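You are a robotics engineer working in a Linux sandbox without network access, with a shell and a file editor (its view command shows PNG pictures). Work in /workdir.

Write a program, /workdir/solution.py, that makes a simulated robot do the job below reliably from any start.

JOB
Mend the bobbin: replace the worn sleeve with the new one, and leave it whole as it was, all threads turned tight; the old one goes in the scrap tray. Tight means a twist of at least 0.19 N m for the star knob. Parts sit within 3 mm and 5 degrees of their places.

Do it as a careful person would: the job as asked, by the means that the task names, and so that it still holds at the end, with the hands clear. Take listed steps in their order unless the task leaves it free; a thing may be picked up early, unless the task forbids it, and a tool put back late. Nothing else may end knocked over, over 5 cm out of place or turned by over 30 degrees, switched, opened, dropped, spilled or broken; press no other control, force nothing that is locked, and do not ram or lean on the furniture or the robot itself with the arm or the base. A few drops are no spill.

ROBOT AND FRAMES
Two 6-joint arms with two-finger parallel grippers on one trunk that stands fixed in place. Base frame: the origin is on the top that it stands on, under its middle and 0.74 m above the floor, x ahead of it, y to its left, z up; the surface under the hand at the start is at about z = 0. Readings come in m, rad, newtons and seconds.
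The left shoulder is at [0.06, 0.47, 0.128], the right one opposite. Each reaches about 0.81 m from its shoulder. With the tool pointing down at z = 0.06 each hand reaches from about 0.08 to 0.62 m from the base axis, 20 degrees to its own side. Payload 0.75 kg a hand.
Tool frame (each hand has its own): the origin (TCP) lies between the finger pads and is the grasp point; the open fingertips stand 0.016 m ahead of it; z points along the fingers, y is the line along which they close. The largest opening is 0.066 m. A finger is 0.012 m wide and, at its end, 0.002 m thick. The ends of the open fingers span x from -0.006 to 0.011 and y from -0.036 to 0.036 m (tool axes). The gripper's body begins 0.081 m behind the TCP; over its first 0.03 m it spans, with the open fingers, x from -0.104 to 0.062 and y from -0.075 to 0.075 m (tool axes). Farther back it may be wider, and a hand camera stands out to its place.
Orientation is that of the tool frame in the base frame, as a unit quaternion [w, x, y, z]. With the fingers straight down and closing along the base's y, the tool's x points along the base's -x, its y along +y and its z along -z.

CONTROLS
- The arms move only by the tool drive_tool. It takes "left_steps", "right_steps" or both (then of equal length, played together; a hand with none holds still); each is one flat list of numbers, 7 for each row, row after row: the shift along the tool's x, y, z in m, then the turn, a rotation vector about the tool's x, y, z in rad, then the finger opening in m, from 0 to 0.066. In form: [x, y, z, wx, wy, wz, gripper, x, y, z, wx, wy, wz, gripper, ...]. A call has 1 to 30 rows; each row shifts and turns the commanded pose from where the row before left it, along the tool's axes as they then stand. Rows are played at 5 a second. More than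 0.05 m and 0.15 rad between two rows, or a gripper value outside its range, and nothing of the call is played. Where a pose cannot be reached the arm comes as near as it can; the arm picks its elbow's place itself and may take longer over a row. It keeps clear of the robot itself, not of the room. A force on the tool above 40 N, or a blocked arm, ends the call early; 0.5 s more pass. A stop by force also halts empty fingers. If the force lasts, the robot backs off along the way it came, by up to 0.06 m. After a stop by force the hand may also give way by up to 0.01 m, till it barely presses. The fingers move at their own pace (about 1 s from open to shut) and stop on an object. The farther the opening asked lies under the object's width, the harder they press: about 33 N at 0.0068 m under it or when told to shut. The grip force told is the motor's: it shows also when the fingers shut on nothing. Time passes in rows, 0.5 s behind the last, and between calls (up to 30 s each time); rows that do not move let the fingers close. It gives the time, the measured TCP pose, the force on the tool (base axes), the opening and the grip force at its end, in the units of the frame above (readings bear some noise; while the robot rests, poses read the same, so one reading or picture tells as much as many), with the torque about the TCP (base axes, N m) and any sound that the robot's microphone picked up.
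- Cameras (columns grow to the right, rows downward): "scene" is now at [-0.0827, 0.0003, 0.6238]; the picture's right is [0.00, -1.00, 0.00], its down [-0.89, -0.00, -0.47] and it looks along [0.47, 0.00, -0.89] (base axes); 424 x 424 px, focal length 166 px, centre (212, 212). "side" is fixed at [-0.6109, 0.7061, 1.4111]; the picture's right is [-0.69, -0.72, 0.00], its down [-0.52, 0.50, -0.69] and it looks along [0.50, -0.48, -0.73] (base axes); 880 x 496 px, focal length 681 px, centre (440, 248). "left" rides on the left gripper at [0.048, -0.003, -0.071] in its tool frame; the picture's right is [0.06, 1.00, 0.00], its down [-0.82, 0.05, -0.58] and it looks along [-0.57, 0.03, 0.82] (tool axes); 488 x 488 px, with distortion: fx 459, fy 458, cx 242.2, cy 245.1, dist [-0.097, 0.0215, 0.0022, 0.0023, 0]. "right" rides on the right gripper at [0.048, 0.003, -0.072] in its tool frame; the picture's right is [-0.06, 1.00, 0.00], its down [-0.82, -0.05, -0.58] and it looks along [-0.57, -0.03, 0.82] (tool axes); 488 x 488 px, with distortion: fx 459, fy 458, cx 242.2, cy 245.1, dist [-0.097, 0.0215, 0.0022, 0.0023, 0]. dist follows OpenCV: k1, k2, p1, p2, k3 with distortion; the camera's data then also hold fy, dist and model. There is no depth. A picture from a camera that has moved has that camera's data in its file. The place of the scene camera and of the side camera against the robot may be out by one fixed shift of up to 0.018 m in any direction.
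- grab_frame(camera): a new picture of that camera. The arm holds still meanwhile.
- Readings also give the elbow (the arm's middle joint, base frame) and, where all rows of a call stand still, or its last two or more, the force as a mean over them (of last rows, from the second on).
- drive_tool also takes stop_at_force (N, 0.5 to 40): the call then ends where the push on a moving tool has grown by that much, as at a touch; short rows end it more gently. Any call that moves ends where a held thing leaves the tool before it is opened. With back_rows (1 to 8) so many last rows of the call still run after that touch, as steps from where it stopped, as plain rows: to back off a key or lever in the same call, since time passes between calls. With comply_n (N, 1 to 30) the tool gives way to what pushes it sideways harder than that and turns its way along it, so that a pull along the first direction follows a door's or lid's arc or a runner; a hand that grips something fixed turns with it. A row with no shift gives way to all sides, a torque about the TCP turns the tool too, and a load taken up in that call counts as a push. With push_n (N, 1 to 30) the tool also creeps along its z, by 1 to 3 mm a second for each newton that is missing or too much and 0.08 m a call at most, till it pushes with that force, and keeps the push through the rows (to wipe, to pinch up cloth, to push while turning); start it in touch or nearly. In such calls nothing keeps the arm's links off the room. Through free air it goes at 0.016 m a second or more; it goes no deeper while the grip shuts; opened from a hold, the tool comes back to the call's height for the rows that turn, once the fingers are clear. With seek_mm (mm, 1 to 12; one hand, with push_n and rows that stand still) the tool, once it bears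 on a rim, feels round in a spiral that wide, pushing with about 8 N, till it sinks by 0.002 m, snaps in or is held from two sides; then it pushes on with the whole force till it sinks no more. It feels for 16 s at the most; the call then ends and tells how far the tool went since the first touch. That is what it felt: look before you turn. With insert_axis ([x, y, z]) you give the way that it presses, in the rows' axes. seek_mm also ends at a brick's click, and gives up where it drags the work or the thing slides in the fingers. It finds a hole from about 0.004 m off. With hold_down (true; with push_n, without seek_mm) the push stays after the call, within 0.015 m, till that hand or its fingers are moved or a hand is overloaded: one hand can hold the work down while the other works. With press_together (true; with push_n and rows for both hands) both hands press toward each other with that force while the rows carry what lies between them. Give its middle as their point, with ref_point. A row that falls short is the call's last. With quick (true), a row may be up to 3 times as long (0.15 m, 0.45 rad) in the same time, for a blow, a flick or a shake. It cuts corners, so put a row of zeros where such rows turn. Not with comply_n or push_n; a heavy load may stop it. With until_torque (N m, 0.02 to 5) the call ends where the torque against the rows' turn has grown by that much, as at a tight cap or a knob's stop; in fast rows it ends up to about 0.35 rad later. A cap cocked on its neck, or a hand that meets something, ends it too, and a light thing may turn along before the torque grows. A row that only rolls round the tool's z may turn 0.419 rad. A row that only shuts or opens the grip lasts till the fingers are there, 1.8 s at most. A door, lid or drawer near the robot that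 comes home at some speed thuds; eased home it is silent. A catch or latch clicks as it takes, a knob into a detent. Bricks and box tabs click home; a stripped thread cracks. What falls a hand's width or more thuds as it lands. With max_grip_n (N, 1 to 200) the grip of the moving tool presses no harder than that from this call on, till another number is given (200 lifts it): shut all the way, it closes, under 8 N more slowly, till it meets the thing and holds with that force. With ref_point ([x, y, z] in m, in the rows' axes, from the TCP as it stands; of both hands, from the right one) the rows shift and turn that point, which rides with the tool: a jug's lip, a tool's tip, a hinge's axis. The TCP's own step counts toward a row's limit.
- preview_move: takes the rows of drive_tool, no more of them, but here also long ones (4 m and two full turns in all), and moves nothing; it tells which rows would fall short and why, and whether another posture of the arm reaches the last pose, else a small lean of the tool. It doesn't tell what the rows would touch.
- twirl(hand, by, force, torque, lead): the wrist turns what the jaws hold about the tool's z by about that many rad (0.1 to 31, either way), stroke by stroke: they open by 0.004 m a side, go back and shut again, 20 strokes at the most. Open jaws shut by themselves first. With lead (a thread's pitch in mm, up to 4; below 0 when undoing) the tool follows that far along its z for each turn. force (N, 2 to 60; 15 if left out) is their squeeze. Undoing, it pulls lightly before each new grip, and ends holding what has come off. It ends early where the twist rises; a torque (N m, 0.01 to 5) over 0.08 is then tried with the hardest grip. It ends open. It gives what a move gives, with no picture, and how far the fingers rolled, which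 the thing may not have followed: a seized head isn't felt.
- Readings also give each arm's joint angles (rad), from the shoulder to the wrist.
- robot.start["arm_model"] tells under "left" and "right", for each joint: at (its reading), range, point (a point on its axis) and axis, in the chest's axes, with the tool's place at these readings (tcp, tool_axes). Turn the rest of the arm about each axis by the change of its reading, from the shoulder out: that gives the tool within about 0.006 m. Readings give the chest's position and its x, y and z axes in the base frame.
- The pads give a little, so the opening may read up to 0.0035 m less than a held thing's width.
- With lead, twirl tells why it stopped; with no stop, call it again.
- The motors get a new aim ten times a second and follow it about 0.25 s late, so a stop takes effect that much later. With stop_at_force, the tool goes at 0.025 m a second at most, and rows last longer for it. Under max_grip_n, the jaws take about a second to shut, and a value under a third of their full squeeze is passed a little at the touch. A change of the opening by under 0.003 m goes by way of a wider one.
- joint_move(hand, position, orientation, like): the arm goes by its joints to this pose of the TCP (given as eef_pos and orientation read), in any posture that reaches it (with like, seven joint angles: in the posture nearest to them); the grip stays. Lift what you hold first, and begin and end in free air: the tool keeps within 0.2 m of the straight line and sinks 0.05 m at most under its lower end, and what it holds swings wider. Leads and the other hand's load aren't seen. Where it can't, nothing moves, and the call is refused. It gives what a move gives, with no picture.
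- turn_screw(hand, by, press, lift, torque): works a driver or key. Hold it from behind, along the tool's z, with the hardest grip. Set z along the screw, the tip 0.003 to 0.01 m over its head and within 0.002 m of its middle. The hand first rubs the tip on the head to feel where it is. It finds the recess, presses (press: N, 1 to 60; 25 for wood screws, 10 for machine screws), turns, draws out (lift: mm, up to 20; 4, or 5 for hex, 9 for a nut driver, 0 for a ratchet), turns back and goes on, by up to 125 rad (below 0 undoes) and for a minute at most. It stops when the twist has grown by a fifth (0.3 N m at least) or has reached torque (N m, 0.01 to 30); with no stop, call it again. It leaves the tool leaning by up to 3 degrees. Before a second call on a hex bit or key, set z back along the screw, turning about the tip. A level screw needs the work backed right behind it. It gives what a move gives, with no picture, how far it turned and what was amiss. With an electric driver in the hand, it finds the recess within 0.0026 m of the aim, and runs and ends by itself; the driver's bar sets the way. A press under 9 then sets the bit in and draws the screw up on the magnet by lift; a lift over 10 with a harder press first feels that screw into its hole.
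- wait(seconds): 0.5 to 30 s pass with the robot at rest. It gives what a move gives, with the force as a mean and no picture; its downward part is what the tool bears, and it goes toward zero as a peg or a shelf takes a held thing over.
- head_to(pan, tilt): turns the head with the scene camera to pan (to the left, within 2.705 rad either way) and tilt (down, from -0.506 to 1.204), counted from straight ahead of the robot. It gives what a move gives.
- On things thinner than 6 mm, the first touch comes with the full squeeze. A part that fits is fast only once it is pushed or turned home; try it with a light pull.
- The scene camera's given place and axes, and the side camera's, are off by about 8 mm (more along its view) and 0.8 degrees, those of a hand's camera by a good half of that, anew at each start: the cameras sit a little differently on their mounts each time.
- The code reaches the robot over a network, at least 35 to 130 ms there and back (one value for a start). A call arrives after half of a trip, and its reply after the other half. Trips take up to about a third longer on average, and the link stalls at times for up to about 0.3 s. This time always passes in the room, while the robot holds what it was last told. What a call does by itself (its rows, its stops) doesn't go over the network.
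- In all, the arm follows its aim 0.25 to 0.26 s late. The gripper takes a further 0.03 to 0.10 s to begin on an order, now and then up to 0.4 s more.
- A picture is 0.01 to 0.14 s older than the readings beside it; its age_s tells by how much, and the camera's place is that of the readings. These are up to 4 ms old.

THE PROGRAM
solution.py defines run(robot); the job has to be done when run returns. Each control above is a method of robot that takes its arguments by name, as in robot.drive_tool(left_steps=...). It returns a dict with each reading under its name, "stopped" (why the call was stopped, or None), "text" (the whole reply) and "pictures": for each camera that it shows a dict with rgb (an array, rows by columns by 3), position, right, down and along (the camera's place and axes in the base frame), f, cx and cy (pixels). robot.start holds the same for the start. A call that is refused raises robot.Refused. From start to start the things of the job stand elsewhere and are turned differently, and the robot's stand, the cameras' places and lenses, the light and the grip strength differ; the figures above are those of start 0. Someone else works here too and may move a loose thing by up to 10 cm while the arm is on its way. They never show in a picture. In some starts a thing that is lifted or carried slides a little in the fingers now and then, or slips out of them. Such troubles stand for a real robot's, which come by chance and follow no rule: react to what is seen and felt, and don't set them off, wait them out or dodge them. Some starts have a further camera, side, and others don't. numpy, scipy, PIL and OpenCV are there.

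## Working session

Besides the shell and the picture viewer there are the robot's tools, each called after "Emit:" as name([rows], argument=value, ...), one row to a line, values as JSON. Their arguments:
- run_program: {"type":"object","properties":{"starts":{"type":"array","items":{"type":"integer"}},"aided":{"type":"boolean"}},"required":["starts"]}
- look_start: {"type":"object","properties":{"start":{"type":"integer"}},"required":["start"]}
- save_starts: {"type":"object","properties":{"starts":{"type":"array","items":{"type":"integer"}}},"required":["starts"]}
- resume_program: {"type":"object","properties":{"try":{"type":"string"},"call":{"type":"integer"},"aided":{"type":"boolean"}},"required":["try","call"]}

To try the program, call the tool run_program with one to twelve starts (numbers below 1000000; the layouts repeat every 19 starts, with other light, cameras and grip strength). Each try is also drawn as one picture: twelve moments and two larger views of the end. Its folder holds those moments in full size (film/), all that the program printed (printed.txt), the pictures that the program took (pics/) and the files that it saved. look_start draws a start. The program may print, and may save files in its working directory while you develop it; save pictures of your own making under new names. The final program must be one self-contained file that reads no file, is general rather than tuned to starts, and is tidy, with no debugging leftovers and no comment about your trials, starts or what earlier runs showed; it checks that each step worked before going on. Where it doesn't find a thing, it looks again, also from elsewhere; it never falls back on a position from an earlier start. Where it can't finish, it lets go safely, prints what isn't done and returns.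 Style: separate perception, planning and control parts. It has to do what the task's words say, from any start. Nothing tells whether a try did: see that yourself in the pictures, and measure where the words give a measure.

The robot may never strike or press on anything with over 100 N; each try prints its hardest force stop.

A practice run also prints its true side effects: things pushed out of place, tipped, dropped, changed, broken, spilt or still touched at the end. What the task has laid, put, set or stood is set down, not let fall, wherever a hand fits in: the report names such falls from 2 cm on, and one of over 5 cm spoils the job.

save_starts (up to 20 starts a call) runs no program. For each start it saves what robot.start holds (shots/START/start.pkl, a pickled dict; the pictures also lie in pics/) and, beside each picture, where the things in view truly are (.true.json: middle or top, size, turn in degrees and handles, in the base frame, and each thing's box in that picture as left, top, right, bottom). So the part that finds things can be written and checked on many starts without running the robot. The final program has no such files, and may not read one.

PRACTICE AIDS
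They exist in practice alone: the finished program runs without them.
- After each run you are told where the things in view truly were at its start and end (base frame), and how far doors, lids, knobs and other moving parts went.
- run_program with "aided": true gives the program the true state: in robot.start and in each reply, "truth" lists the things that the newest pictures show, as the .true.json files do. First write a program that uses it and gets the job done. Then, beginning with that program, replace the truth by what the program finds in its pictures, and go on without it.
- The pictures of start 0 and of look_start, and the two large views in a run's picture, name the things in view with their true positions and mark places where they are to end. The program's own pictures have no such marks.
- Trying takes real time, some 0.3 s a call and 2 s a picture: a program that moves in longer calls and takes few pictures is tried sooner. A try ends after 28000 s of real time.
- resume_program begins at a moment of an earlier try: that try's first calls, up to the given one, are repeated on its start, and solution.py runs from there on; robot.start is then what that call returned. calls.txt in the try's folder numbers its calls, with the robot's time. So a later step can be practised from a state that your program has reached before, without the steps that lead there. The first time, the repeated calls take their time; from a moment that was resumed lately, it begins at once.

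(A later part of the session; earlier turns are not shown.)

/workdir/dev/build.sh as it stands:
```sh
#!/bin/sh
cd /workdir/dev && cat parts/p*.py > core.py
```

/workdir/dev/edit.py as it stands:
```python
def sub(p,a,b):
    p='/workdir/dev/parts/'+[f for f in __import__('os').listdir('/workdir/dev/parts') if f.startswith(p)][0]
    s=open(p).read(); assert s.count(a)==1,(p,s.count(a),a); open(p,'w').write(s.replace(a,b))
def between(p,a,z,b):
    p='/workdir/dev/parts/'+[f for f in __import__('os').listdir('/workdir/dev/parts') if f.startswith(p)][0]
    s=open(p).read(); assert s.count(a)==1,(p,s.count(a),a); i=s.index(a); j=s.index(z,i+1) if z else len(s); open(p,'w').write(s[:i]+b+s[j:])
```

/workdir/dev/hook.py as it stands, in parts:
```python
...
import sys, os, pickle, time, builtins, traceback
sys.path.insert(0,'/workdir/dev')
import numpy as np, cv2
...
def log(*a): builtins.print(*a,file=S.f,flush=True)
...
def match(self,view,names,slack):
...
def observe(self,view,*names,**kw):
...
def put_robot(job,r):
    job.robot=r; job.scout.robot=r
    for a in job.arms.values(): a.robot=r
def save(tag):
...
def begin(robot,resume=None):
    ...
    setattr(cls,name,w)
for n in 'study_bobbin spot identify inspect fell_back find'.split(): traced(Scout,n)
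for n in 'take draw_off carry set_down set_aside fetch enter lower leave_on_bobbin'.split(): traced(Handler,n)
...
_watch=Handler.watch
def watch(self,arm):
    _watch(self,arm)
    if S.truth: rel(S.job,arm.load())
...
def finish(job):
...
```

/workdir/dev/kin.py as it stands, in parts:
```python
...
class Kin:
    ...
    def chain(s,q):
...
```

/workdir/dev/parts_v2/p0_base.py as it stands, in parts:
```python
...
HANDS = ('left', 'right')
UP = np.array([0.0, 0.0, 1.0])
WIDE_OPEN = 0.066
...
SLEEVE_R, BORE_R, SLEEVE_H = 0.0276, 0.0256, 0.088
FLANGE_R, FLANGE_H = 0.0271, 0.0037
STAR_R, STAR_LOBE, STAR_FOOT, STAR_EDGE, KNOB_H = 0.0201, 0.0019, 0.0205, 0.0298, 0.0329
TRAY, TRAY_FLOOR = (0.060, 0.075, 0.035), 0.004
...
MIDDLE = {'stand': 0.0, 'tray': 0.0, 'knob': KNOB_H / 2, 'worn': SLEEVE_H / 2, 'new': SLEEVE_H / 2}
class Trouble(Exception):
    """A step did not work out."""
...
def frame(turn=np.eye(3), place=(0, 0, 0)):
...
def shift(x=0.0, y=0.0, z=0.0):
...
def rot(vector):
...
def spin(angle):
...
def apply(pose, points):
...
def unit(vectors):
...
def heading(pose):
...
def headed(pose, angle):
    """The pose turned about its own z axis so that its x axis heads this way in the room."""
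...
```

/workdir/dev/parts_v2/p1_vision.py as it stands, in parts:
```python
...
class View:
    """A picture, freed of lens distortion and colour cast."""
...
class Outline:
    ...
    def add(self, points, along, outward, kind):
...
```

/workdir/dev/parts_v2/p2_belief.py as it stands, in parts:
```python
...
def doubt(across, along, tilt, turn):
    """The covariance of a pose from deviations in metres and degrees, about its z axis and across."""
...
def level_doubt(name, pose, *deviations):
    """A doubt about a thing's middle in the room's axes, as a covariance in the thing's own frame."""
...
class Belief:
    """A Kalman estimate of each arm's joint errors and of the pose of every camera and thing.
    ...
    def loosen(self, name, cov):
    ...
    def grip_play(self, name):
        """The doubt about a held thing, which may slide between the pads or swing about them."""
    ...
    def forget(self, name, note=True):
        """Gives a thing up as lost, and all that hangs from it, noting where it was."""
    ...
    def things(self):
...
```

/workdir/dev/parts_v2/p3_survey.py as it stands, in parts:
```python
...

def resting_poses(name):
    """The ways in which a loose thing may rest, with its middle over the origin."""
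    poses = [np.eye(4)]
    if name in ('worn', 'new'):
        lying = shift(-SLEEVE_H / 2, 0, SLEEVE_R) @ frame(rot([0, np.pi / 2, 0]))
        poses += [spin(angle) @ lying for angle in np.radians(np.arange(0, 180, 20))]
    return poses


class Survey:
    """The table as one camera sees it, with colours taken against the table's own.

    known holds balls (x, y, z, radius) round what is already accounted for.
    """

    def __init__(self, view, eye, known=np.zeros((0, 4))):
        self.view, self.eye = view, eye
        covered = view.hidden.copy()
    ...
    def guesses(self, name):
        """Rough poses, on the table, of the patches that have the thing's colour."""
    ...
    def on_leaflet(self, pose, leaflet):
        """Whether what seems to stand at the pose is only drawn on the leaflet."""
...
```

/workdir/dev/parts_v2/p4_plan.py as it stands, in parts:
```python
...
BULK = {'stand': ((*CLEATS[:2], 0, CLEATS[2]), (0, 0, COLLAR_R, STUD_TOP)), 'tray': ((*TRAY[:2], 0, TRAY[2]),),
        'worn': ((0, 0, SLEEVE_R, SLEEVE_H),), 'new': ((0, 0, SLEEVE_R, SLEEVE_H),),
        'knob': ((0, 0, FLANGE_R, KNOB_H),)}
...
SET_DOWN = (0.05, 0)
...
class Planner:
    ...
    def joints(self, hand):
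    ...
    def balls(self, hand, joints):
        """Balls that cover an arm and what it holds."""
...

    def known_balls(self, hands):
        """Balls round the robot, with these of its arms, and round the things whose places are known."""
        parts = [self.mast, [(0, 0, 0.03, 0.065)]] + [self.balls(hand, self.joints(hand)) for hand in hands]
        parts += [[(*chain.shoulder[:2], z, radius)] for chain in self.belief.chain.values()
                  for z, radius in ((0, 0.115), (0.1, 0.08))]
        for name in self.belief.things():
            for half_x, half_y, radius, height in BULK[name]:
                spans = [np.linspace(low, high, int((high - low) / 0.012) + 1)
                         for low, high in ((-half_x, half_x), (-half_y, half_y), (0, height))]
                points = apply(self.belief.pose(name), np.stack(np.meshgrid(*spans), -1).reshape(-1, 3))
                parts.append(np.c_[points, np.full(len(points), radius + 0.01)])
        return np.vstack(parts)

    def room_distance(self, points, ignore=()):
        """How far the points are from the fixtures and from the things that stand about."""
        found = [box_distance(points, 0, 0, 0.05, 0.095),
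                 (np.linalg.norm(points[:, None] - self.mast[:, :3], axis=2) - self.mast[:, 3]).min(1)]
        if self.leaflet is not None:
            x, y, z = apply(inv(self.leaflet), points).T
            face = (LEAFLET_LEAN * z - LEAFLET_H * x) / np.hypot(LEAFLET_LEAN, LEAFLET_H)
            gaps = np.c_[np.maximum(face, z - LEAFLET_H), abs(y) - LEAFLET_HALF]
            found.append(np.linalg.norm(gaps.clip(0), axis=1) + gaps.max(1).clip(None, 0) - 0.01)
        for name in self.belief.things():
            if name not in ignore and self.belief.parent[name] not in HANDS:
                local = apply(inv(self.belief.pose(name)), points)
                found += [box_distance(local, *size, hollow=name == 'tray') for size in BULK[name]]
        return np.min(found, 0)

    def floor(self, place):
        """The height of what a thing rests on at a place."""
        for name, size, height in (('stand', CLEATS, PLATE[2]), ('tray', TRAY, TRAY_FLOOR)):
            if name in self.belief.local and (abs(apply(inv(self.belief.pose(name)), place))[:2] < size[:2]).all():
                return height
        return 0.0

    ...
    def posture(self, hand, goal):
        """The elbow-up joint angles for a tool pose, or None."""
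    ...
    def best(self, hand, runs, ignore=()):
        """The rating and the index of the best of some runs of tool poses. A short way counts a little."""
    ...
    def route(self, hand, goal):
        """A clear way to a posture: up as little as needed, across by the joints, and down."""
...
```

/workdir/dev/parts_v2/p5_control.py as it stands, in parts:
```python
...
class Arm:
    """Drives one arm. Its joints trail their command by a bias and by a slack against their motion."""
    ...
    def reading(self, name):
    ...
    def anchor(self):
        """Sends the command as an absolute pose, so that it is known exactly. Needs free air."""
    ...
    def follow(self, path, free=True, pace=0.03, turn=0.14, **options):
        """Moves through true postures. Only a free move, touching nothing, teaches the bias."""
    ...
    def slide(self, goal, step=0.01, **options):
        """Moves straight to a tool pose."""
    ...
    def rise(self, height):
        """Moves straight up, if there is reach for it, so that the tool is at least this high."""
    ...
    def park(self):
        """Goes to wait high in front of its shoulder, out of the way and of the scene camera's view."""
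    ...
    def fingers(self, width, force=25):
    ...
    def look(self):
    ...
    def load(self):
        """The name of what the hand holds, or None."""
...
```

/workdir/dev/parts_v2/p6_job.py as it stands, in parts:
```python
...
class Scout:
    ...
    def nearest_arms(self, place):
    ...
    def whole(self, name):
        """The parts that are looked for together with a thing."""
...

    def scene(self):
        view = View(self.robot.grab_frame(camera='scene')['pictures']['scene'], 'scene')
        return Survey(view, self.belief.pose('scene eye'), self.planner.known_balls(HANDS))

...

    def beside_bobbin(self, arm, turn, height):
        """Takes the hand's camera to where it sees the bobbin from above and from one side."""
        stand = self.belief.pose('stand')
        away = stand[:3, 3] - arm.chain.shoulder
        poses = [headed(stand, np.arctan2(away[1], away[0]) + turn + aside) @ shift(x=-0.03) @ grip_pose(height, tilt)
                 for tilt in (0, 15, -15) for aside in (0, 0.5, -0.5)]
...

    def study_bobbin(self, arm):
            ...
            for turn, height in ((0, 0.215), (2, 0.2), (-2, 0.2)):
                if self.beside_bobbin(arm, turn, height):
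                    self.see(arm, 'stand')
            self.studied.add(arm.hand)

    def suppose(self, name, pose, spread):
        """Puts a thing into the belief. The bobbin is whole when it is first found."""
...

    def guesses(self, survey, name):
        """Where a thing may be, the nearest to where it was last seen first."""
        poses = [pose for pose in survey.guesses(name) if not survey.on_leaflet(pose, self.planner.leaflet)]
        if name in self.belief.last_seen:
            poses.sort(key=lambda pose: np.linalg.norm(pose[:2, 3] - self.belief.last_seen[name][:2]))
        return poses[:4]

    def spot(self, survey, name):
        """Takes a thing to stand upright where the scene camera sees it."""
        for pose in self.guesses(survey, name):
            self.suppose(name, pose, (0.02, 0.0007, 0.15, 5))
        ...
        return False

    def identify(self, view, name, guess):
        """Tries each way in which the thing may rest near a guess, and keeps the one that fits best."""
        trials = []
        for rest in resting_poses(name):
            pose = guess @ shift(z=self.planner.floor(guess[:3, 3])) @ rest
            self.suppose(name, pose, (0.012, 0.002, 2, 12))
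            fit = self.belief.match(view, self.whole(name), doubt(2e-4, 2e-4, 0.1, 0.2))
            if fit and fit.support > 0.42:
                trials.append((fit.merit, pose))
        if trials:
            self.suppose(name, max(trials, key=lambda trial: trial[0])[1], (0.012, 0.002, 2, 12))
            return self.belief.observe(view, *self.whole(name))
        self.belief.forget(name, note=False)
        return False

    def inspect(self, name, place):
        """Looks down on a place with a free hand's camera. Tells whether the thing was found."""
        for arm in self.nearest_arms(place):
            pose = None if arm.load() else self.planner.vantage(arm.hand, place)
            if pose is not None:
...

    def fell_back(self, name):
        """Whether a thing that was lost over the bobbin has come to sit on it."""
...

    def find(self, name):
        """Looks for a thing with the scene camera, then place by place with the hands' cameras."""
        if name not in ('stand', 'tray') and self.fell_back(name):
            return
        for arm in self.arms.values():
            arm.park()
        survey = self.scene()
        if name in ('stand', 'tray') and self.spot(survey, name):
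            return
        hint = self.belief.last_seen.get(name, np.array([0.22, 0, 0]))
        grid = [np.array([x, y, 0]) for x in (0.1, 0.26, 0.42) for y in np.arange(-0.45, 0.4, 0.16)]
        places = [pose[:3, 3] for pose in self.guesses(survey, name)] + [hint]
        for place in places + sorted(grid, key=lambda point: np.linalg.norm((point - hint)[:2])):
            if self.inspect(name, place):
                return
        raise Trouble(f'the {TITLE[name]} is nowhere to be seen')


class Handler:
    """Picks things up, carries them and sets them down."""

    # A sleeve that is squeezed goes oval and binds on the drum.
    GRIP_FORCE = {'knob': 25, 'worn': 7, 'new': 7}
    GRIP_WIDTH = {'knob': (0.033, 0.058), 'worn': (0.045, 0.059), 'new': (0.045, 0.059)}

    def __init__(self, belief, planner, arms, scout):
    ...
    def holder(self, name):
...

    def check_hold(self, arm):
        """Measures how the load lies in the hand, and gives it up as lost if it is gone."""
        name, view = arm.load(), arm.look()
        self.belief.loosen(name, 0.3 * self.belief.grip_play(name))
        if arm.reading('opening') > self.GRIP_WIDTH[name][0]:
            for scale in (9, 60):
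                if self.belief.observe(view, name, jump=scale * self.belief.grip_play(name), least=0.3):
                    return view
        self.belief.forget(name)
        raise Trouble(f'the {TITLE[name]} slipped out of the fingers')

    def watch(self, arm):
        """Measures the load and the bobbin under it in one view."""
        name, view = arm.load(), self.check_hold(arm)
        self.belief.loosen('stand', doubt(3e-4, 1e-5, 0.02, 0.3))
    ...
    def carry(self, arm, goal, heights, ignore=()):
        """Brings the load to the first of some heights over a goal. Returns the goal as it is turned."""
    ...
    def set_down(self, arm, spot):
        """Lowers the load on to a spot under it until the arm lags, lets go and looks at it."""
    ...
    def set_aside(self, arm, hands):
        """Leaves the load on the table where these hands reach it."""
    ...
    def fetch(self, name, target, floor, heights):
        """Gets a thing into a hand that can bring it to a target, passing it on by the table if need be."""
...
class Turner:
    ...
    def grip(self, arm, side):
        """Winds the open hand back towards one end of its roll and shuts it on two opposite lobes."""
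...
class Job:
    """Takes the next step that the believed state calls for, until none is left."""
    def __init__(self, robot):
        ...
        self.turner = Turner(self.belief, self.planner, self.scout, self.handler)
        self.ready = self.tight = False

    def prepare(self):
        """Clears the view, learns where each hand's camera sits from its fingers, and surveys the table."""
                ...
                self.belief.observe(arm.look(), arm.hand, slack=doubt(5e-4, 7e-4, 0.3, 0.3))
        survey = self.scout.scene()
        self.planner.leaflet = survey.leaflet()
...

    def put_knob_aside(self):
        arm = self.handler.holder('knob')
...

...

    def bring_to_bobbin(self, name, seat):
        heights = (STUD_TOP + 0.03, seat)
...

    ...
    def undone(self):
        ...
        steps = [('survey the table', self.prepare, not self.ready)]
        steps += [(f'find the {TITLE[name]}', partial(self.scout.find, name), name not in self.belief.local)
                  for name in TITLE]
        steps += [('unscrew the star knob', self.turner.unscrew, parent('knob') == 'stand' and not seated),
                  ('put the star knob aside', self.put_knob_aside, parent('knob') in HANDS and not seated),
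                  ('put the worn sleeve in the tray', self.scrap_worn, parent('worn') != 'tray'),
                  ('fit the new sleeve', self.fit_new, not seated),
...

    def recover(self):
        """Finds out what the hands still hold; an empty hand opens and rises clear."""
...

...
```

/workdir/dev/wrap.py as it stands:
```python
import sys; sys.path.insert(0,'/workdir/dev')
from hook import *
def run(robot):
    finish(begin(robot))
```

View /workdir/start0/pics/000_side.png

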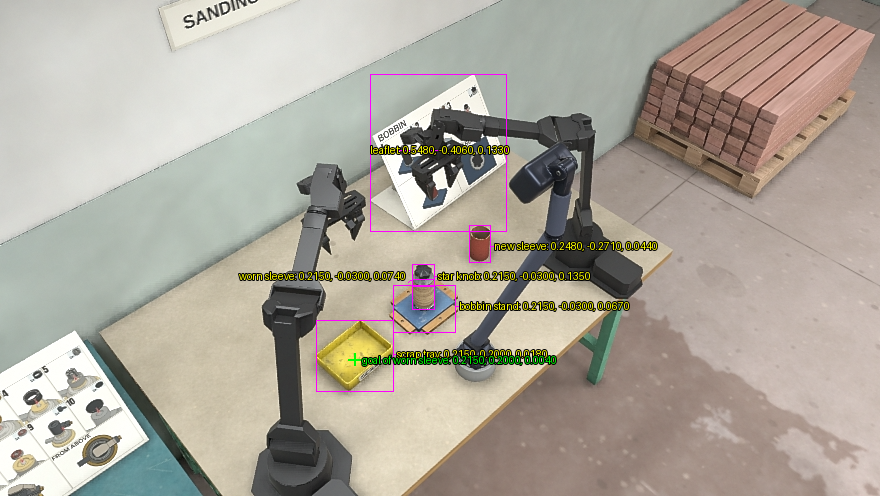

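```bash
cd /workdir/dev; cat > /tmp/e1.py <<'EOF'
import sys; sys.path.insert(0,'/workdir/dev')
from edit import *
between('p4','    def known_balls(self, hands):','    def room_distance(','''    def robot_balls(self, hands):
        """Balls round the robot, with these of its arms."""
        parts = [self.mast, [(0, 0, 0.03, 0.065)]] + [self.balls(hand, self.joints(hand)) for hand in hands]
        parts += [[(*chain.shoulder[:2], z, radius)] for chain in self.belief.chain.values()
                  for z, radius in ((0, 0.115), (0.1, 0.08))]
        return np.vstack(parts)

    def known_balls(self, hands):
        """The same, and balls round the things whose places are known."""
        parts = [self.robot_balls(hands)]
        for name in self.belief.things():
            for half_x, half_y, radius, height in BULK[name]:
                spans = [np.linspace(low, high, int((high - low) / 0.012) + 1)
                         for low, high in ((-half_x, half_x), (-half_y, half_y), (0, height))]
                points = apply(self.belief.pose(name), np.stack(np.meshgrid(*spans), -1).reshape(-1, 3))
                parts.append(np.c_[points, np.full(len(points), radius + 0.01)])
        return np.vstack(parts)

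''')
between('p3','def resting_poses(name):','class Survey:','''def resting_poses(name):
    """The ways in which a loose thing may rest, with its middle over the origin.

    A sleeve has no right way up, so the end of a lying one that is nearer to +x counts as its top.
    """
    if name in ('worn', 'new'):
        lying, angles = shift(-SLEEVE_H / 2, 0, SLEEVE_R) @ frame(rot([0, np.pi / 2, 0])), range(-80, 90, 20)
    else:
        lying, angles = shift(-KNOB_H / 2, 0, FLANGE_R) @ frame(rot([0, 1.84, 0])) @ spin(np.pi / 6), range(0, 360, 30)
    return [np.eye(4)] + [spin(np.radians(angle)) @ lying for angle in angles if name not in ('stand', 'tray')]


''')
between('p6','    def scene(self):','    def beside_bobbin(','''    def scene(self, known):
        view = View(self.robot.grab_frame(camera='scene')['pictures']['scene'], 'scene')
        return Survey(view, self.belief.pose('scene eye'), known(HANDS))

    def lose(self, name):
        self.belief.forget(name)
        raise Trouble(f'the {TITLE[name]} is not where it was')

    def glance(self, *names):
        """Checks loose things on the table with the scene camera, as far as the arms leave them in view."""
        survey = self.scene(self.planner.robot_balls)
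        survey.view.hidden[~survey.open] = 1
        for name in names:
            if self.belief.parent[name] is None and self.belief.match(survey.view, [name], self.SCENE_SLACK):
                jump = level_doubt(name, self.belief.pose(name), 0.01, 1e-4, 0.1, 10)
                if not self.belief.observe(survey.view, name, jump=jump, least=0.45, slack=self.SCENE_SLACK):
                    self.lose(name)

    def see(self, arm, name):
        """Corrects a thing's pose from the hand's camera. A loose thing that is not there is lost."""
        if name == 'stand' or self.belief.parent[name] == 'stand':
            return self.see_bobbin(arm)
        pose = self.belief.pose(name)
        self.belief.loosen(name, level_doubt(name, pose, 5e-4, 1e-5, 0.02, 3))
        if not self.belief.observe(arm.look(), name, jump=level_doubt(name, pose, 0.01, 0.001, 0.5, 15)):
            self.lose(name)

    def see_bobbin(self, arm):
        """Where the bobbin looks wrong, both its place and the arm's errors are put in doubt."""
        self.belief.loosen('stand', doubt(4e-4, 1e-5, 0.02, 0.4))
        if not self.belief.observe(arm.look(), *self.whole('stand'), jump=doubt(0.004, 0.002, 0.5, 2), least=0.4):
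            self.belief.loosen('stand', doubt(0.01, 5e-4, 0.1, 3))
            self.belief.loosen(arm.hand, np.diag(Belief.JOINT_ERROR ** 2) / 4)
            self.studied.discard(arm.hand)
            raise Trouble('the bobbin does not look as expected')

''')
sub('p6','''                if self.beside_bobbin(arm, turn, height):
                    self.see(arm, 'stand')
            self.studied''','''                if self.beside_bobbin(arm, turn, height):
                    with suppress(Trouble):
                        self.see_bobbin(arm)
            self.studied''')
between('p6','    def guesses(self, survey, name):','    def spot(','''    def guesses(self, survey, name):
        """Where a thing may be, the nearest to where it was last seen first."""
        poses = [pose for pose in survey.guesses(name) if not survey.on_leaflet(pose, self.planner.leaflet)]
        if name == 'worn':
            poses.append(shift(*self.belief.pose('tray')[:2, 3]))
        if name in self.belief.last_seen:
            poses.sort(key=lambda pose: np.linalg.norm(pose[:2, 3] - self.belief.last_seen[name][:2]))
        return poses[:4]

''')
between('p6','    def identify(self, view, name, guess):','    def inspect(','''    def identify(self, view, name, guess):
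        """Tries each way in which the thing may rest near a guess, and keeps the one that fits best."""
        place, trials, spread = guess[:3, 3], [], (0.015, 0.002, 2, 15)
        if name not in ('stand', 'tray'):
            way = self.nearest_arms(place)[0].chain.shoulder - place
            guess = headed(guess, np.arctan2(way[1], way[0])) @ shift(z=self.planner.floor(place))
        for rest in resting_poses(name):
            self.suppose(name, guess @ rest, spread)
            fit = self.belief.match(view, self.whole(name), doubt(2e-4, 2e-4, 0.1, 0.2))
            if fit and fit.support > 0.42:
                trials.append((fit.merit, guess @ rest))
        for _, pose in sorted(trials, key=lambda trial: -trial[0]):
            self.suppose(name, pose, spread)
            if self.belief.observe(view, *self.whole(name)) and not self.planner.overlaps(name):
                return True
        self.belief.forget(name, note=False)
        return False

''')
sub('p4','''    def floor(self, place):''','''    def overlaps(self, name):
        """Whether a thing is believed to be inside another."""
        middle = apply(self.belief.pose(name), UP[None] * MIDDLE[name])
        return name not in ('stand', 'tray') and self.room_distance(middle, (name,))[0] < 0

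    def floor(self, place):''')
sub('p6','''        self.see(arm, 'stand')
        view = arm.look()
        for height in''','''        self.see_bobbin(arm)
        view = arm.look()
        for height in''')
between('p6','    def find(self, name):','class Handler:','''    def find(self, name):
        """Looks for a thing with the scene camera, then place by place with the hands' cameras."""
        if name not in ('stand', 'tray') and self.fell_back(name):
            return True
        for arm in self.arms.values():
            arm.park()
        survey = self.scene(self.planner.known_balls)
        if (name in ('stand', 'tray') or any(map(Arm.load, self.arms.values()))) and self.spot(survey, name):
            return True
        hint = self.belief.last_seen.get(name, np.array([0.22, 0, 0]))
        grid = [np.array([x, y, 0]) for x in (0.1, 0.26, 0.42) for y in np.arange(-0.45, 0.4, 0.16)]
        grid.sort(key=lambda point: np.linalg.norm((point - hint)[:2]))
        places = [pose[:3, 3] for pose in self.guesses(survey, name)] + [hint] + grid
        return any(self.inspect(name, place) for place in places)


''')
between('p6','    def check_hold(self, arm):','    def watch(','''    def check_hold(self, arm):
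        """Measures how the load lies in the hand, and gives it up as lost if the fingers have shut."""
        name, view = arm.load(), arm.look()
        if arm.reading('opening') < self.GRIP_WIDTH[name][0]:
            self.belief.forget(name)
            raise Trouble(f'the {TITLE[name]} slipped out of the fingers')
        play = self.belief.grip_play(name)
        self.belief.loosen(name, 0.3 * play)
        for scale in (9, 60):
            if self.belief.observe(view, name, jump=scale * play, least=0.3):
                break
        return view

''')
sub('p6',"survey = self.scout.scene()","survey = self.scout.scene(self.planner.known_balls)")
between('p6','    def put_knob_aside(self):','    def bring_to_bobbin(','''    def find(self, name):
        if not self.scout.find(name):
            self.missing.add(name)

    def put_knob_aside(self):
        arm = self.handler.holder('knob')
        self.scout.glance('tray', 'new')
        self.handler.set_aside(arm, [arm.hand])

    def scrap_worn(self):
        arm = self.handler.fetch('worn', 'tray', TRAY_FLOOR, SET_DOWN)
        self.scout.glance('tray', 'new')
        spot = self.handler.carry(arm, self.belief.pose('tray') @ shift(z=TRAY_FLOOR), SET_DOWN, ('tray',))
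        self.scout.glance('tray')
        self.handler.set_down(arm, shift(*self.belief.pose('tray')[:2, 3], TRAY_FLOOR) @ spin(heading(spot)))
        self.scout.see(arm, 'tray')

    def scrapped(self):
        """Whether the worn sleeve stands or lies in the tray."""
        if self.belief.parent['worn'] is not None or 'tray' not in self.belief.local:
            return False
        middle = apply(self.belief.pose('worn', 'tray'), UP * MIDDLE['worn'])
        return (abs(middle) < [TRAY[0] - 0.02, TRAY[1] - 0.02, TRAY_FLOOR + MIDDLE['worn'] + 0.01]).all()

''')
sub('p6','''        self.ready = self.tight = False
''','''        self.ready = self.tight = False
        self.missing = set()
''')
sub('p6','''partial(self.scout.find, name), name not in self.belief.local)
                  for name in TITLE]''','''partial(self.find, name), name not in self.belief.local)
                  for name in TITLE if name not in self.missing]''')
sub('p6',"self.scrap_worn, parent('worn') != 'tray'),","self.scrap_worn, 'worn' in self.belief.local and not self.scrapped()),")
sub('p6',"""                  ('put the worn sleeve in the tray', self.scrap_worn, 'worn' in self.belief.local and not self.scrapped()),""",
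"""                  ('scrap the worn sleeve', self.scrap_worn, 'worn' in self.belief.local and not self.scrapped()),""")
between('p6','    def recover(self):',None,'''    def recover(self, let_go):
        """Finds out what the hands still hold and may set it down. An empty hand opens and rises clear."""
        for arm in self.arms.values():
            with suppress(*self.failures):
                if arm.load():
                    self.handler.check_hold(arm)
                    if let_go:
                        self.handler.set_aside(arm, [arm.hand])
            with suppress(*self.failures):
                if not arm.load():
                    arm.fingers(WIDE_OPEN)
                    arm.rise(0.2)
                    arm.anchor()

    def mend(self):
        """Tries a failed step again, every third time with a new grip. Only the worn sleeve may stay lost."""
        failed = Counter()
        for _ in range(60):
            if not self.undone() or self.missing - {'worn'} or max(failed.values(), default=0) > 8:
                return
            title, step = self.undone()[0]
            try:
                step()
            except self.failures as failure:
                print(f'Could not {title} this time: {failure}')
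                failed[title] += 1
                self.recover(let_go=failed[title] % 3 == 0)

    def leave(self):
        """Sets down whatever is still held, and takes the hands clear."""
        for arm in self.arms.values():
            with suppress(*self.failures):
                if arm.load():
                    self.handler.set_aside(arm, [arm.hand])
            with suppress(*self.failures):
                arm.park()

    def report(self):
        undone = [f'find the {TITLE[name]}' for name in self.missing] + [title for title, _ in self.undone()]
        return 'Not done: ' + ', '.join(undone) + '.' if undone else 'The bobbin is mended.'


def run(robot):
    job = Job(robot)
    job.mend()
    job.leave()
    print(job.report())
''')
sub('p6','''        self.missing = set()
''','''        self.missing = set()
        self.failures = Trouble, robot.Refused, np.linalg.LinAlgError
''')
EOF
python3 /tmp/e1.py && ./build.sh && python3 -c "import core" && grep -n "def finish" -A3 hook.py
```

```text
131:def finish(job):
132-    job.mend(); job.leave(); left=[t for t,_ in job.undone()]; errors(job); _print('END',left or 'done')
133-def errors(job):
134-    b=job.belief
```

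```bash
cd /workdir/dev; sed -i "s/job.mend(); job.leave(); left=.*/job.mend(); job.leave(); errors(job); _print('END',job.report())/; s/'study_bobbin spot identify/'study_bobbin glance spot identify/" hook.py; python3 - <<'EOF'
s=open('/workdir/dev/hook.py').read()
s=s.replace("""    job.robot=r; job.scout.robot=r
""","""    job.robot=r; job.scout.robot=r; job.failures=(Trouble,r.Refused,np.linalg.LinAlgError) if r else None
""")
open('/workdir/dev/hook.py','w').write(s)
EOF
cp wrap.py ../solution.py
```

```text
(no output)
```

Emit:
run_program(starts=[22,23,24,25,26,27], aided=true)

```text
start 22: the program ran to its end; ended at 699 s after 346 calls; force stops 0; side effects: none; picture: runs/026_start22/film.png
truly, at the start (base frame, m): new sleeve middle [0.2, -0.256, 0.044], turned 153.0 degrees; star knob middle [0.165, -0.08, 0.135], turned -90.0 degrees; worn sleeve middle [0.165, -0.08, 0.074], turned -90.0 degrees; drum scrap top [0.165, 0.15, 0.004], turned -87.0 degrees; leaflet middle [0.431, -0.399, 0.133], turned -88.0 degrees; bobbin stand middle [0.165, -0.08, 0.067], turned -90.0 degrees; leaflet middle [0.409, 0.83, 0.133], turned -90.0 degrees
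truly, at the end (base frame, m): new sleeve middle [0.165, -0.079, 0.074], turned 103.0 degrees; star knob middle [0.165, -0.079, 0.135], turned -141.0 degrees; worn sleeve middle [0.168, 0.152, 0.048], turned -149.0 degrees; drum scrap top [0.165, 0.15, 0.004], turned -87.0 degrees; leaflet middle [0.431, -0.399, 0.133], turned -88.0 degrees
  step 01_survey_the_table call 0 t=0
  step 02_unscrew_the_star_knob call 13 t=19.4
  step 03_put_the_star_knob_aside call 91 t=205.3
  step 04_scrap_the_worn_sleeve call 102 t=232.9
  step 05_fit_the_new_sleeve call 143 t=326.1
[call 150 t=348.7] Could not fit the new sleeve this time: the new sleeve is not where it was
  step 06_find_the_new_sleeve call 155 t=356.6
  step 07_fit_the_new_sleeve call 163 t=378.8
  step 08_put_the_star_knob_back call 213 t=457.7
  step 09_tighten_the_star_knob call 249 t=514.3
[call 346 t=699.3] END The bobbin is mended.

start 23: the program ran to its end; ended at 696 s after 352 calls; force stops 0; side effects: none; picture: runs/026_start23/film.png
truly, at the start (base frame, m): new sleeve middle [0.11, -0.242, 0.044], turned 4.0 degrees; star knob middle [0.165, -0.08, 0.135], turned -90.0 degrees; worn sleeve middle [0.165, -0.08, 0.074], turned -90.0 degrees; drum scrap top [0.165, 0.15, 0.004], turned -87.0 degrees; leaflet middle [0.462, -0.403, 0.133], turned -90.0 degrees; leaflet middle [0.409, 0.83, 0.133], turned -90.0 degrees; bobbin stand middle [0.165, -0.08, 0.067], turned -90.0 degrees
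truly, at the end (base frame, m): new sleeve middle [0.165, -0.079, 0.074], turned -46.0 degrees; star knob middle [0.165, -0.079, 0.135], turned -51.0 degrees; worn sleeve middle [0.167, 0.156, 0.048], turned -127.0 degrees; drum scrap top [0.165, 0.15, 0.004], turned -87.0 degrees; leaflet middle [0.462, -0.403, 0.133], turned -90.0 degrees
  step 01_survey_the_table call 0 t=0
  step 02_unscrew_the_star_knob call 15 t=25.1
  step 03_put_the_star_knob_aside call 92 t=214.5
  step 04_scrap_the_worn_sleeve call 103 t=238.6
  step 05_fit_the_new_sleeve call 143 t=325.8
  step 06_put_the_star_knob_back call 208 t=433.7
  step 07_tighten_the_star_knob call 245 t=494.0
[call 352 t=696.1] END The bobbin is mended.

start 24: the program ran to its end; ended at 665 s after 345 calls; force stops 0; side effects: none; picture: runs/026_start24/film.png
truly, at the start (base frame, m): new sleeve middle [0.14, -0.119, 0.044], turned -136.0 degrees; star knob middle [0.215, 0.07, 0.135], turned -90.0 degrees; worn sleeve middle [0.215, 0.07, 0.074], turned -90.0 degrees; drum scrap top [0.215, 0.3, 0.004], turned -87.0 degrees; leaflet middle [0.35, -0.312, 0.133], turned -85.0 degrees; scrap tray middle [0.215, 0.3, 0.018], turned -87.0 degrees; bobbin stand middle [0.215, 0.07, 0.067], turned -90.0 degrees
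truly, at the end (base frame, m): new sleeve middle [0.215, 0.07, 0.074], turned -123.0 degrees; star knob middle [0.215, 0.07, 0.135], turned 49.0 degrees; worn sleeve middle [0.21, 0.313, 0.048], turned -90.0 degrees; drum scrap top [0.215, 0.3, 0.004], turned -87.0 degrees; leaflet middle [0.35, -0.312, 0.133], turned -85.0 degrees; scrap tray middle [0.215, 0.3, 0.018], turned -87.0 degrees
  step 01_survey_the_table call 0 t=0
  step 02_unscrew_the_star_knob call 13 t=18.9
  step 03_put_the_star_knob_aside call 88 t=193.2
  step 04_scrap_the_worn_sleeve call 99 t=216.1
  step 05_fit_the_new_sleeve call 138 t=285.2
  step 06_put_the_star_knob_back call 205 t=404.7
  step 07_tighten_the_star_knob call 245 t=479.9
[call 345 t=664.5] END The bobbin is mended.

start 25: the program ran to its end; ended at 729 s after 352 calls; force stops 0; side effects: none; picture: runs/026_start25/film.png
truly, at the start (base frame, m): new sleeve middle [0.218, -0.195, 0.044], turned 130.0 degrees; star knob middle [0.215, -0.03, 0.135], turned -90.0 degrees; worn sleeve middle [0.215, -0.03, 0.074], turned -90.0 degrees; drum scrap top [0.215, 0.2, 0.004], turned -87.0 degrees; bobbin stand middle [0.215, -0.03, 0.067], turned -90.0 degrees; scrap tray middle [0.215, 0.2, 0.018], turned -87.0 degrees; leaflet middle [0.421, -0.427, 0.133], turned -84.0 degrees
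truly, at the end (base frame, m): new sleeve middle [0.215, -0.029, 0.074], turned -170.0 degrees; star knob middle [0.215, -0.029, 0.135], turned 39.0 degrees; worn sleeve middle [0.212, 0.204, 0.048], turned -118.0 degrees; drum scrap top [0.215, 0.2, 0.004], turned -87.0 degrees; leaflet middle [0.421, -0.427, 0.133], turned -84.0 degrees; scrap tray middle [0.215, 0.2, 0.018], turned -87.0 degrees
  step 01_survey_the_table call 0 t=0
  step 02_unscrew_the_star_knob call 16 t=32.6
  step 03_put_the_star_knob_aside call 97 t=228.7
  step 04_scrap_the_worn_sleeve call 107 t=249.2
  step 05_fit_the_new_sleeve call 156 t=371.8
  step 06_put_the_star_knob_back call 212 t=473.0
  step 07_tighten_the_star_knob call 253 t=535.6
[call 352 t=729.0] END The bobbin is mended.

start 26: the program ran to its end; ended at 687 s after 340 calls; force stops 0; side effects: none; picture: runs/026_start26/film.png
truly, at the start (base frame, m): new sleeve middle [0.109, -0.294, 0.044], turned -17.0 degrees; star knob middle [0.165, -0.08, 0.135], turned -90.0 degrees; worn sleeve middle [0.165, -0.08, 0.074], turned -90.0 degrees; drum scrap top [0.165, 0.15, 0.004], turned -87.0 degrees; leaflet middle [0.482, -0.392, 0.133], turned -84.0 degrees; leaflet middle [0.409, 0.83, 0.133], turned -90.0 degrees
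truly, at the end (base frame, m): new sleeve middle [0.165, -0.079, 0.074], turned -117.0 degrees; star knob middle [0.166, -0.079, 0.135], turned -65.0 degrees; worn sleeve middle [0.166, 0.156, 0.048], turned -143.0 degrees; drum scrap top [0.165, 0.15, 0.004], turned -87.0 degrees; leaflet middle [0.482, -0.392, 0.133], turned -84.0 degrees
  step 01_survey_the_table call 0 t=0
  step 02_unscrew_the_star_knob call 15 t=24.5
  step 03_put_the_star_knob_aside call 93 t=215.7
  step 04_scrap_the_worn_sleeve call 104 t=239.7
  step 05_fit_the_new_sleeve call 149 t=336.3
  step 06_put_the_star_knob_back call 206 t=436.8
  step 07_tighten_the_star_knob call 243 t=497.5
[call 340 t=686.9] END The bobbin is mended.

start 27: the program ran to its end; ended at 662 s after 328 calls; force stops 0; side effects: none; picture: runs/026_start27/film.png
truly, at the start (base frame, m): new sleeve middle [0.234, -0.214, 0.044], turned 86.0 degrees; star knob middle [0.165, -0.08, 0.135], turned -90.0 degrees; worn sleeve middle [0.165, -0.08, 0.074], turned -90.0 degrees; drum scrap top [0.165, 0.15, 0.004], turned -87.0 degrees; bobbin stand middle [0.165, -0.08, 0.067], turned -90.0 degrees; scrap tray middle [0.165, 0.15, 0.018], turned -87.0 degrees; leaflet middle [0.502, -0.414, 0.133], turned -109.0 degrees
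truly, at the end (base frame, m): new sleeve middle [0.165, -0.081, 0.074], turned 47.0 degrees; star knob middle [0.165, -0.081, 0.135], turned -157.0 degrees; worn sleeve middle [0.16, 0.157, 0.048], turned -137.0 degrees; drum scrap top [0.165, 0.15, 0.004], turned -87.0 degrees; leaflet middle [0.502, -0.414, 0.133], turned -109.0 degrees
  step 01_survey_the_table call 0 t=0
  step 02_unscrew_the_star_knob call 15 t=29.5
  step 03_put_the_star_knob_aside call 84 t=206.2
  step 04_scrap_the_worn_sleeve call 96 t=234.9
  step 05_fit_the_new_sleeve call 136 t=322.9
  step 06_put_the_star_knob_back call 193 t=418.6
  step 07_tighten_the_star_knob call 232 t=478.8
[call 328 t=662.4] END The bobbin is mended.
```

```bash
cd /workdir; ls runs | tail -7; cat solution.py | head -5; for r in runs/026_*; do echo $r; grep -A6 -e "--> glance" $r/log.txt | grep "fit scene" | awk '{printf "%s:%s(%s) ", $4,$5,$6}'; echo; done
```

```text
025_start101
026_start22
026_start23
026_start24
026_start25
026_start26
026_start27
import sys; sys.path.insert(0,'/workdir/dev')
from hook import *
def run(robot):
    finish(begin(robot))
runs/026_start22
tray:0.79(n=104) tray:0.79(n=104) tray:0.79(n=104) new:0.82(n=91) new:0.82(n=91) tray:0.79(n=104) tray:0.79(n=104) tray:0.78(n=104) new:0.84(n=163) new:0.84(n=163) tray:0.75(n=84) tray:0.75(n=84) tray:0.73(n=83) 
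runs/026_start23
tray:0.78(n=104) tray:0.78(n=104) tray:0.77(n=104) new:0.84(n=168) new:0.84(n=168) tray:0.76(n=104) tray:0.76(n=104) tray:0.76(n=104) new:0.80(n=167) new:0.80(n=167) tray:0.74(n=82) tray:0.74(n=82) tray:0.74(n=81) 
runs/026_start24
tray:0.80(n=102) tray:0.80(n=102) tray:0.80(n=103) new:0.75(n=174) new:0.75(n=174) tray:0.80(n=102) tray:0.80(n=102) tray:0.80(n=103) new:0.76(n=174) new:0.76(n=174) tray:0.77(n=78) tray:0.77(n=78) tray:0.77(n=77) 
runs/026_start25
tray:0.77(n=104) tray:0.77(n=104) tray:0.77(n=104) new:0.81(n=163) new:0.81(n=163) tray:0.77(n=104) tray:0.77(n=104) tray:0.77(n=104) new:0.80(n=163) new:0.80(n=163) tray:0.74(n=80) tray:0.74(n=80) tray:0.74(n=80) 
runs/026_start26
tray:0.80(n=104) tray:0.80(n=104) tray:0.80(n=104) new:0.84(n=135) new:0.84(n=135) tray:0.79(n=104) tray:0.79(n=104) tray:0.79(n=104) new:0.84(n=127) new:0.84(n=127) tray:0.75(n=79) tray:0.75(n=79) tray:0.73(n=80) 
runs/026_start27
tray:0.77(n=104) tray:0.77(n=104) tray:0.77(n=104) new:none() tray:0.76(n=104) tray:0.76(n=104) tray:0.76(n=104) new:0.77(n=163) new:0.77(n=163) tray:0.72(n=80) tray:0.72(n=80) tray:0.71(n=81) 
```

```bash
cd /workdir/dev; cat > fault.py <<'EOF'
"""Development only: makes a load fall, or the belief wrong, to try the recovery."""
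from hook import *
import hook
def drop(name,nth=1,part=0.5,tilt=0,axis=(0,1,0),height=None,at=None):
    _travel=Arm.travel; count=[0]
    def travel(self,goal):
        if self.load()==name:
            count[0]+=1
            if count[0]==nth:
                path=self.planner.route(self.hand,self.planner.posture(self.hand,goal))
                self.follow(path[:max(1,int(len(path)*part))])
                if tilt or height is not None or at is not None:
                    T=self.belief.pose(name); mid=apply(T,UP*MIDDLE[name])
                    new=mid.copy()
                    if height is not None: new[2]=height
                    if at is not None: new[:2]=at
                    G=shift(*new)@frame(rot(np.radians(tilt)*unit(np.array(axis,float))))@shift(*-mid)@self.pose()
                    self.slide(G)
                log('#### DROP',name,self.belief.pose(name)[:3,3])
                self.fingers(WIDE_OPEN); self.fingers(0,7)
                raise Trouble('forced drop')
        return _travel(self,goal)
    Arm.travel=travel
def misplace(job,name,dx,dy):
    job.belief.local[name]=shift(dx,dy)@job.belief.local[name]
EOF
cat > ../solution.py <<'EOF'
import sys; sys.path.insert(0,'/workdir/dev')
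from fault import *
def run(robot):
    job=begin(robot,'/workdir/runs/026_start23/ck_04_scrap_the_worn_sleeve.pkl')
    _carry=Handler.carry; done=[]
    def carry(self,arm,goal,heights,ignore=()):
        if arm.load()=='worn' and not done:
            done.append(1); misplace(job,'tray',0.05,0.0); goal=shift(0.05,0)@goal
        return _carry(self,arm,goal,heights,ignore)
    Handler.carry=carry
    misplace(job,'knob',0.06,0.05)
    drop('new',1,0.5)
    finish(job)
EOF
ls ../runs/026_start23/*.pkl
```

```text
../runs/026_start23/ck_01_survey_the_table.pkl
../runs/026_start23/ck_02_unscrew_the_star_knob.pkl
../runs/026_start23/ck_03_put_the_star_knob_aside.pkl
../runs/026_start23/ck_04_scrap_the_worn_sleeve.pkl
../runs/026_start23/ck_05_fit_the_new_sleeve.pkl
../runs/026_start23/ck_06_put_the_star_knob_back.pkl
../runs/026_start23/ck_07_tighten_the_star_knob.pkl
../runs/026_start23/start_copy.pkl
```

Emit:
resume_program(try="026_start23", call=103, aided=true)

```text
start 23: the program ran to its end; ended at 841 s after 283 calls; force stops 0; side effects: none; picture: runs/027_start23/film.png
truly, at the start (base frame, m): new sleeve middle [0.11, -0.242, 0.044], turned 4.0 degrees; star knob middle [0.165, -0.08, 0.135], turned -90.0 degrees; worn sleeve middle [0.165, -0.08, 0.074], turned -90.0 degrees; drum scrap top [0.165, 0.15, 0.004], turned -87.0 degrees; leaflet middle [0.462, -0.403, 0.133], turned -90.0 degrees; leaflet middle [0.409, 0.83, 0.133], turned -90.0 degrees; bobbin stand middle [0.165, -0.08, 0.067], turned -90.0 degrees
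truly, at the end (base frame, m): new sleeve middle [0.165, -0.079, 0.074], turned -155.0 degrees; star knob middle [0.165, -0.079, 0.135], turned -52.0 degrees; worn sleeve middle [0.168, 0.156, 0.048], turned 151.0 degrees; drum scrap top [0.165, 0.15, 0.004], turned -87.0 degrees; leaflet middle [0.462, -0.403, 0.133], turned -90.0 degrees
  step 01_scrap_the_worn_sleeve call 103 t=0
[call 137 t=320.8] Could not scrap the worn sleeve this time: the scrap tray is not where it was
  step 02_find_the_scrap_tray call 140 t=324.4
  step 03_scrap_the_worn_sleeve call 143 t=332.8
  step 04_fit_the_new_sleeve call 156 t=356.1
[call 174 t=406.0] Could not fit the new sleeve this time: forced drop
  step 05_find_the_new_sleeve call 179 t=411.0
  step 06_fit_the_new_sleeve call 185 t=428.9
  step 07_put_the_star_knob_back call 240 t=540.9
[call 244 t=557.9] Could not put the star knob back this time: the star knob is not where it was
  step 08_find_the_star_knob call 249 t=566.3
  step 09_put_the_star_knob_back call 253 t=579.2
  step 10_tighten_the_star_knob call 290 t=648.4
[call 386 t=841.1] END The bobbin is mended.
```

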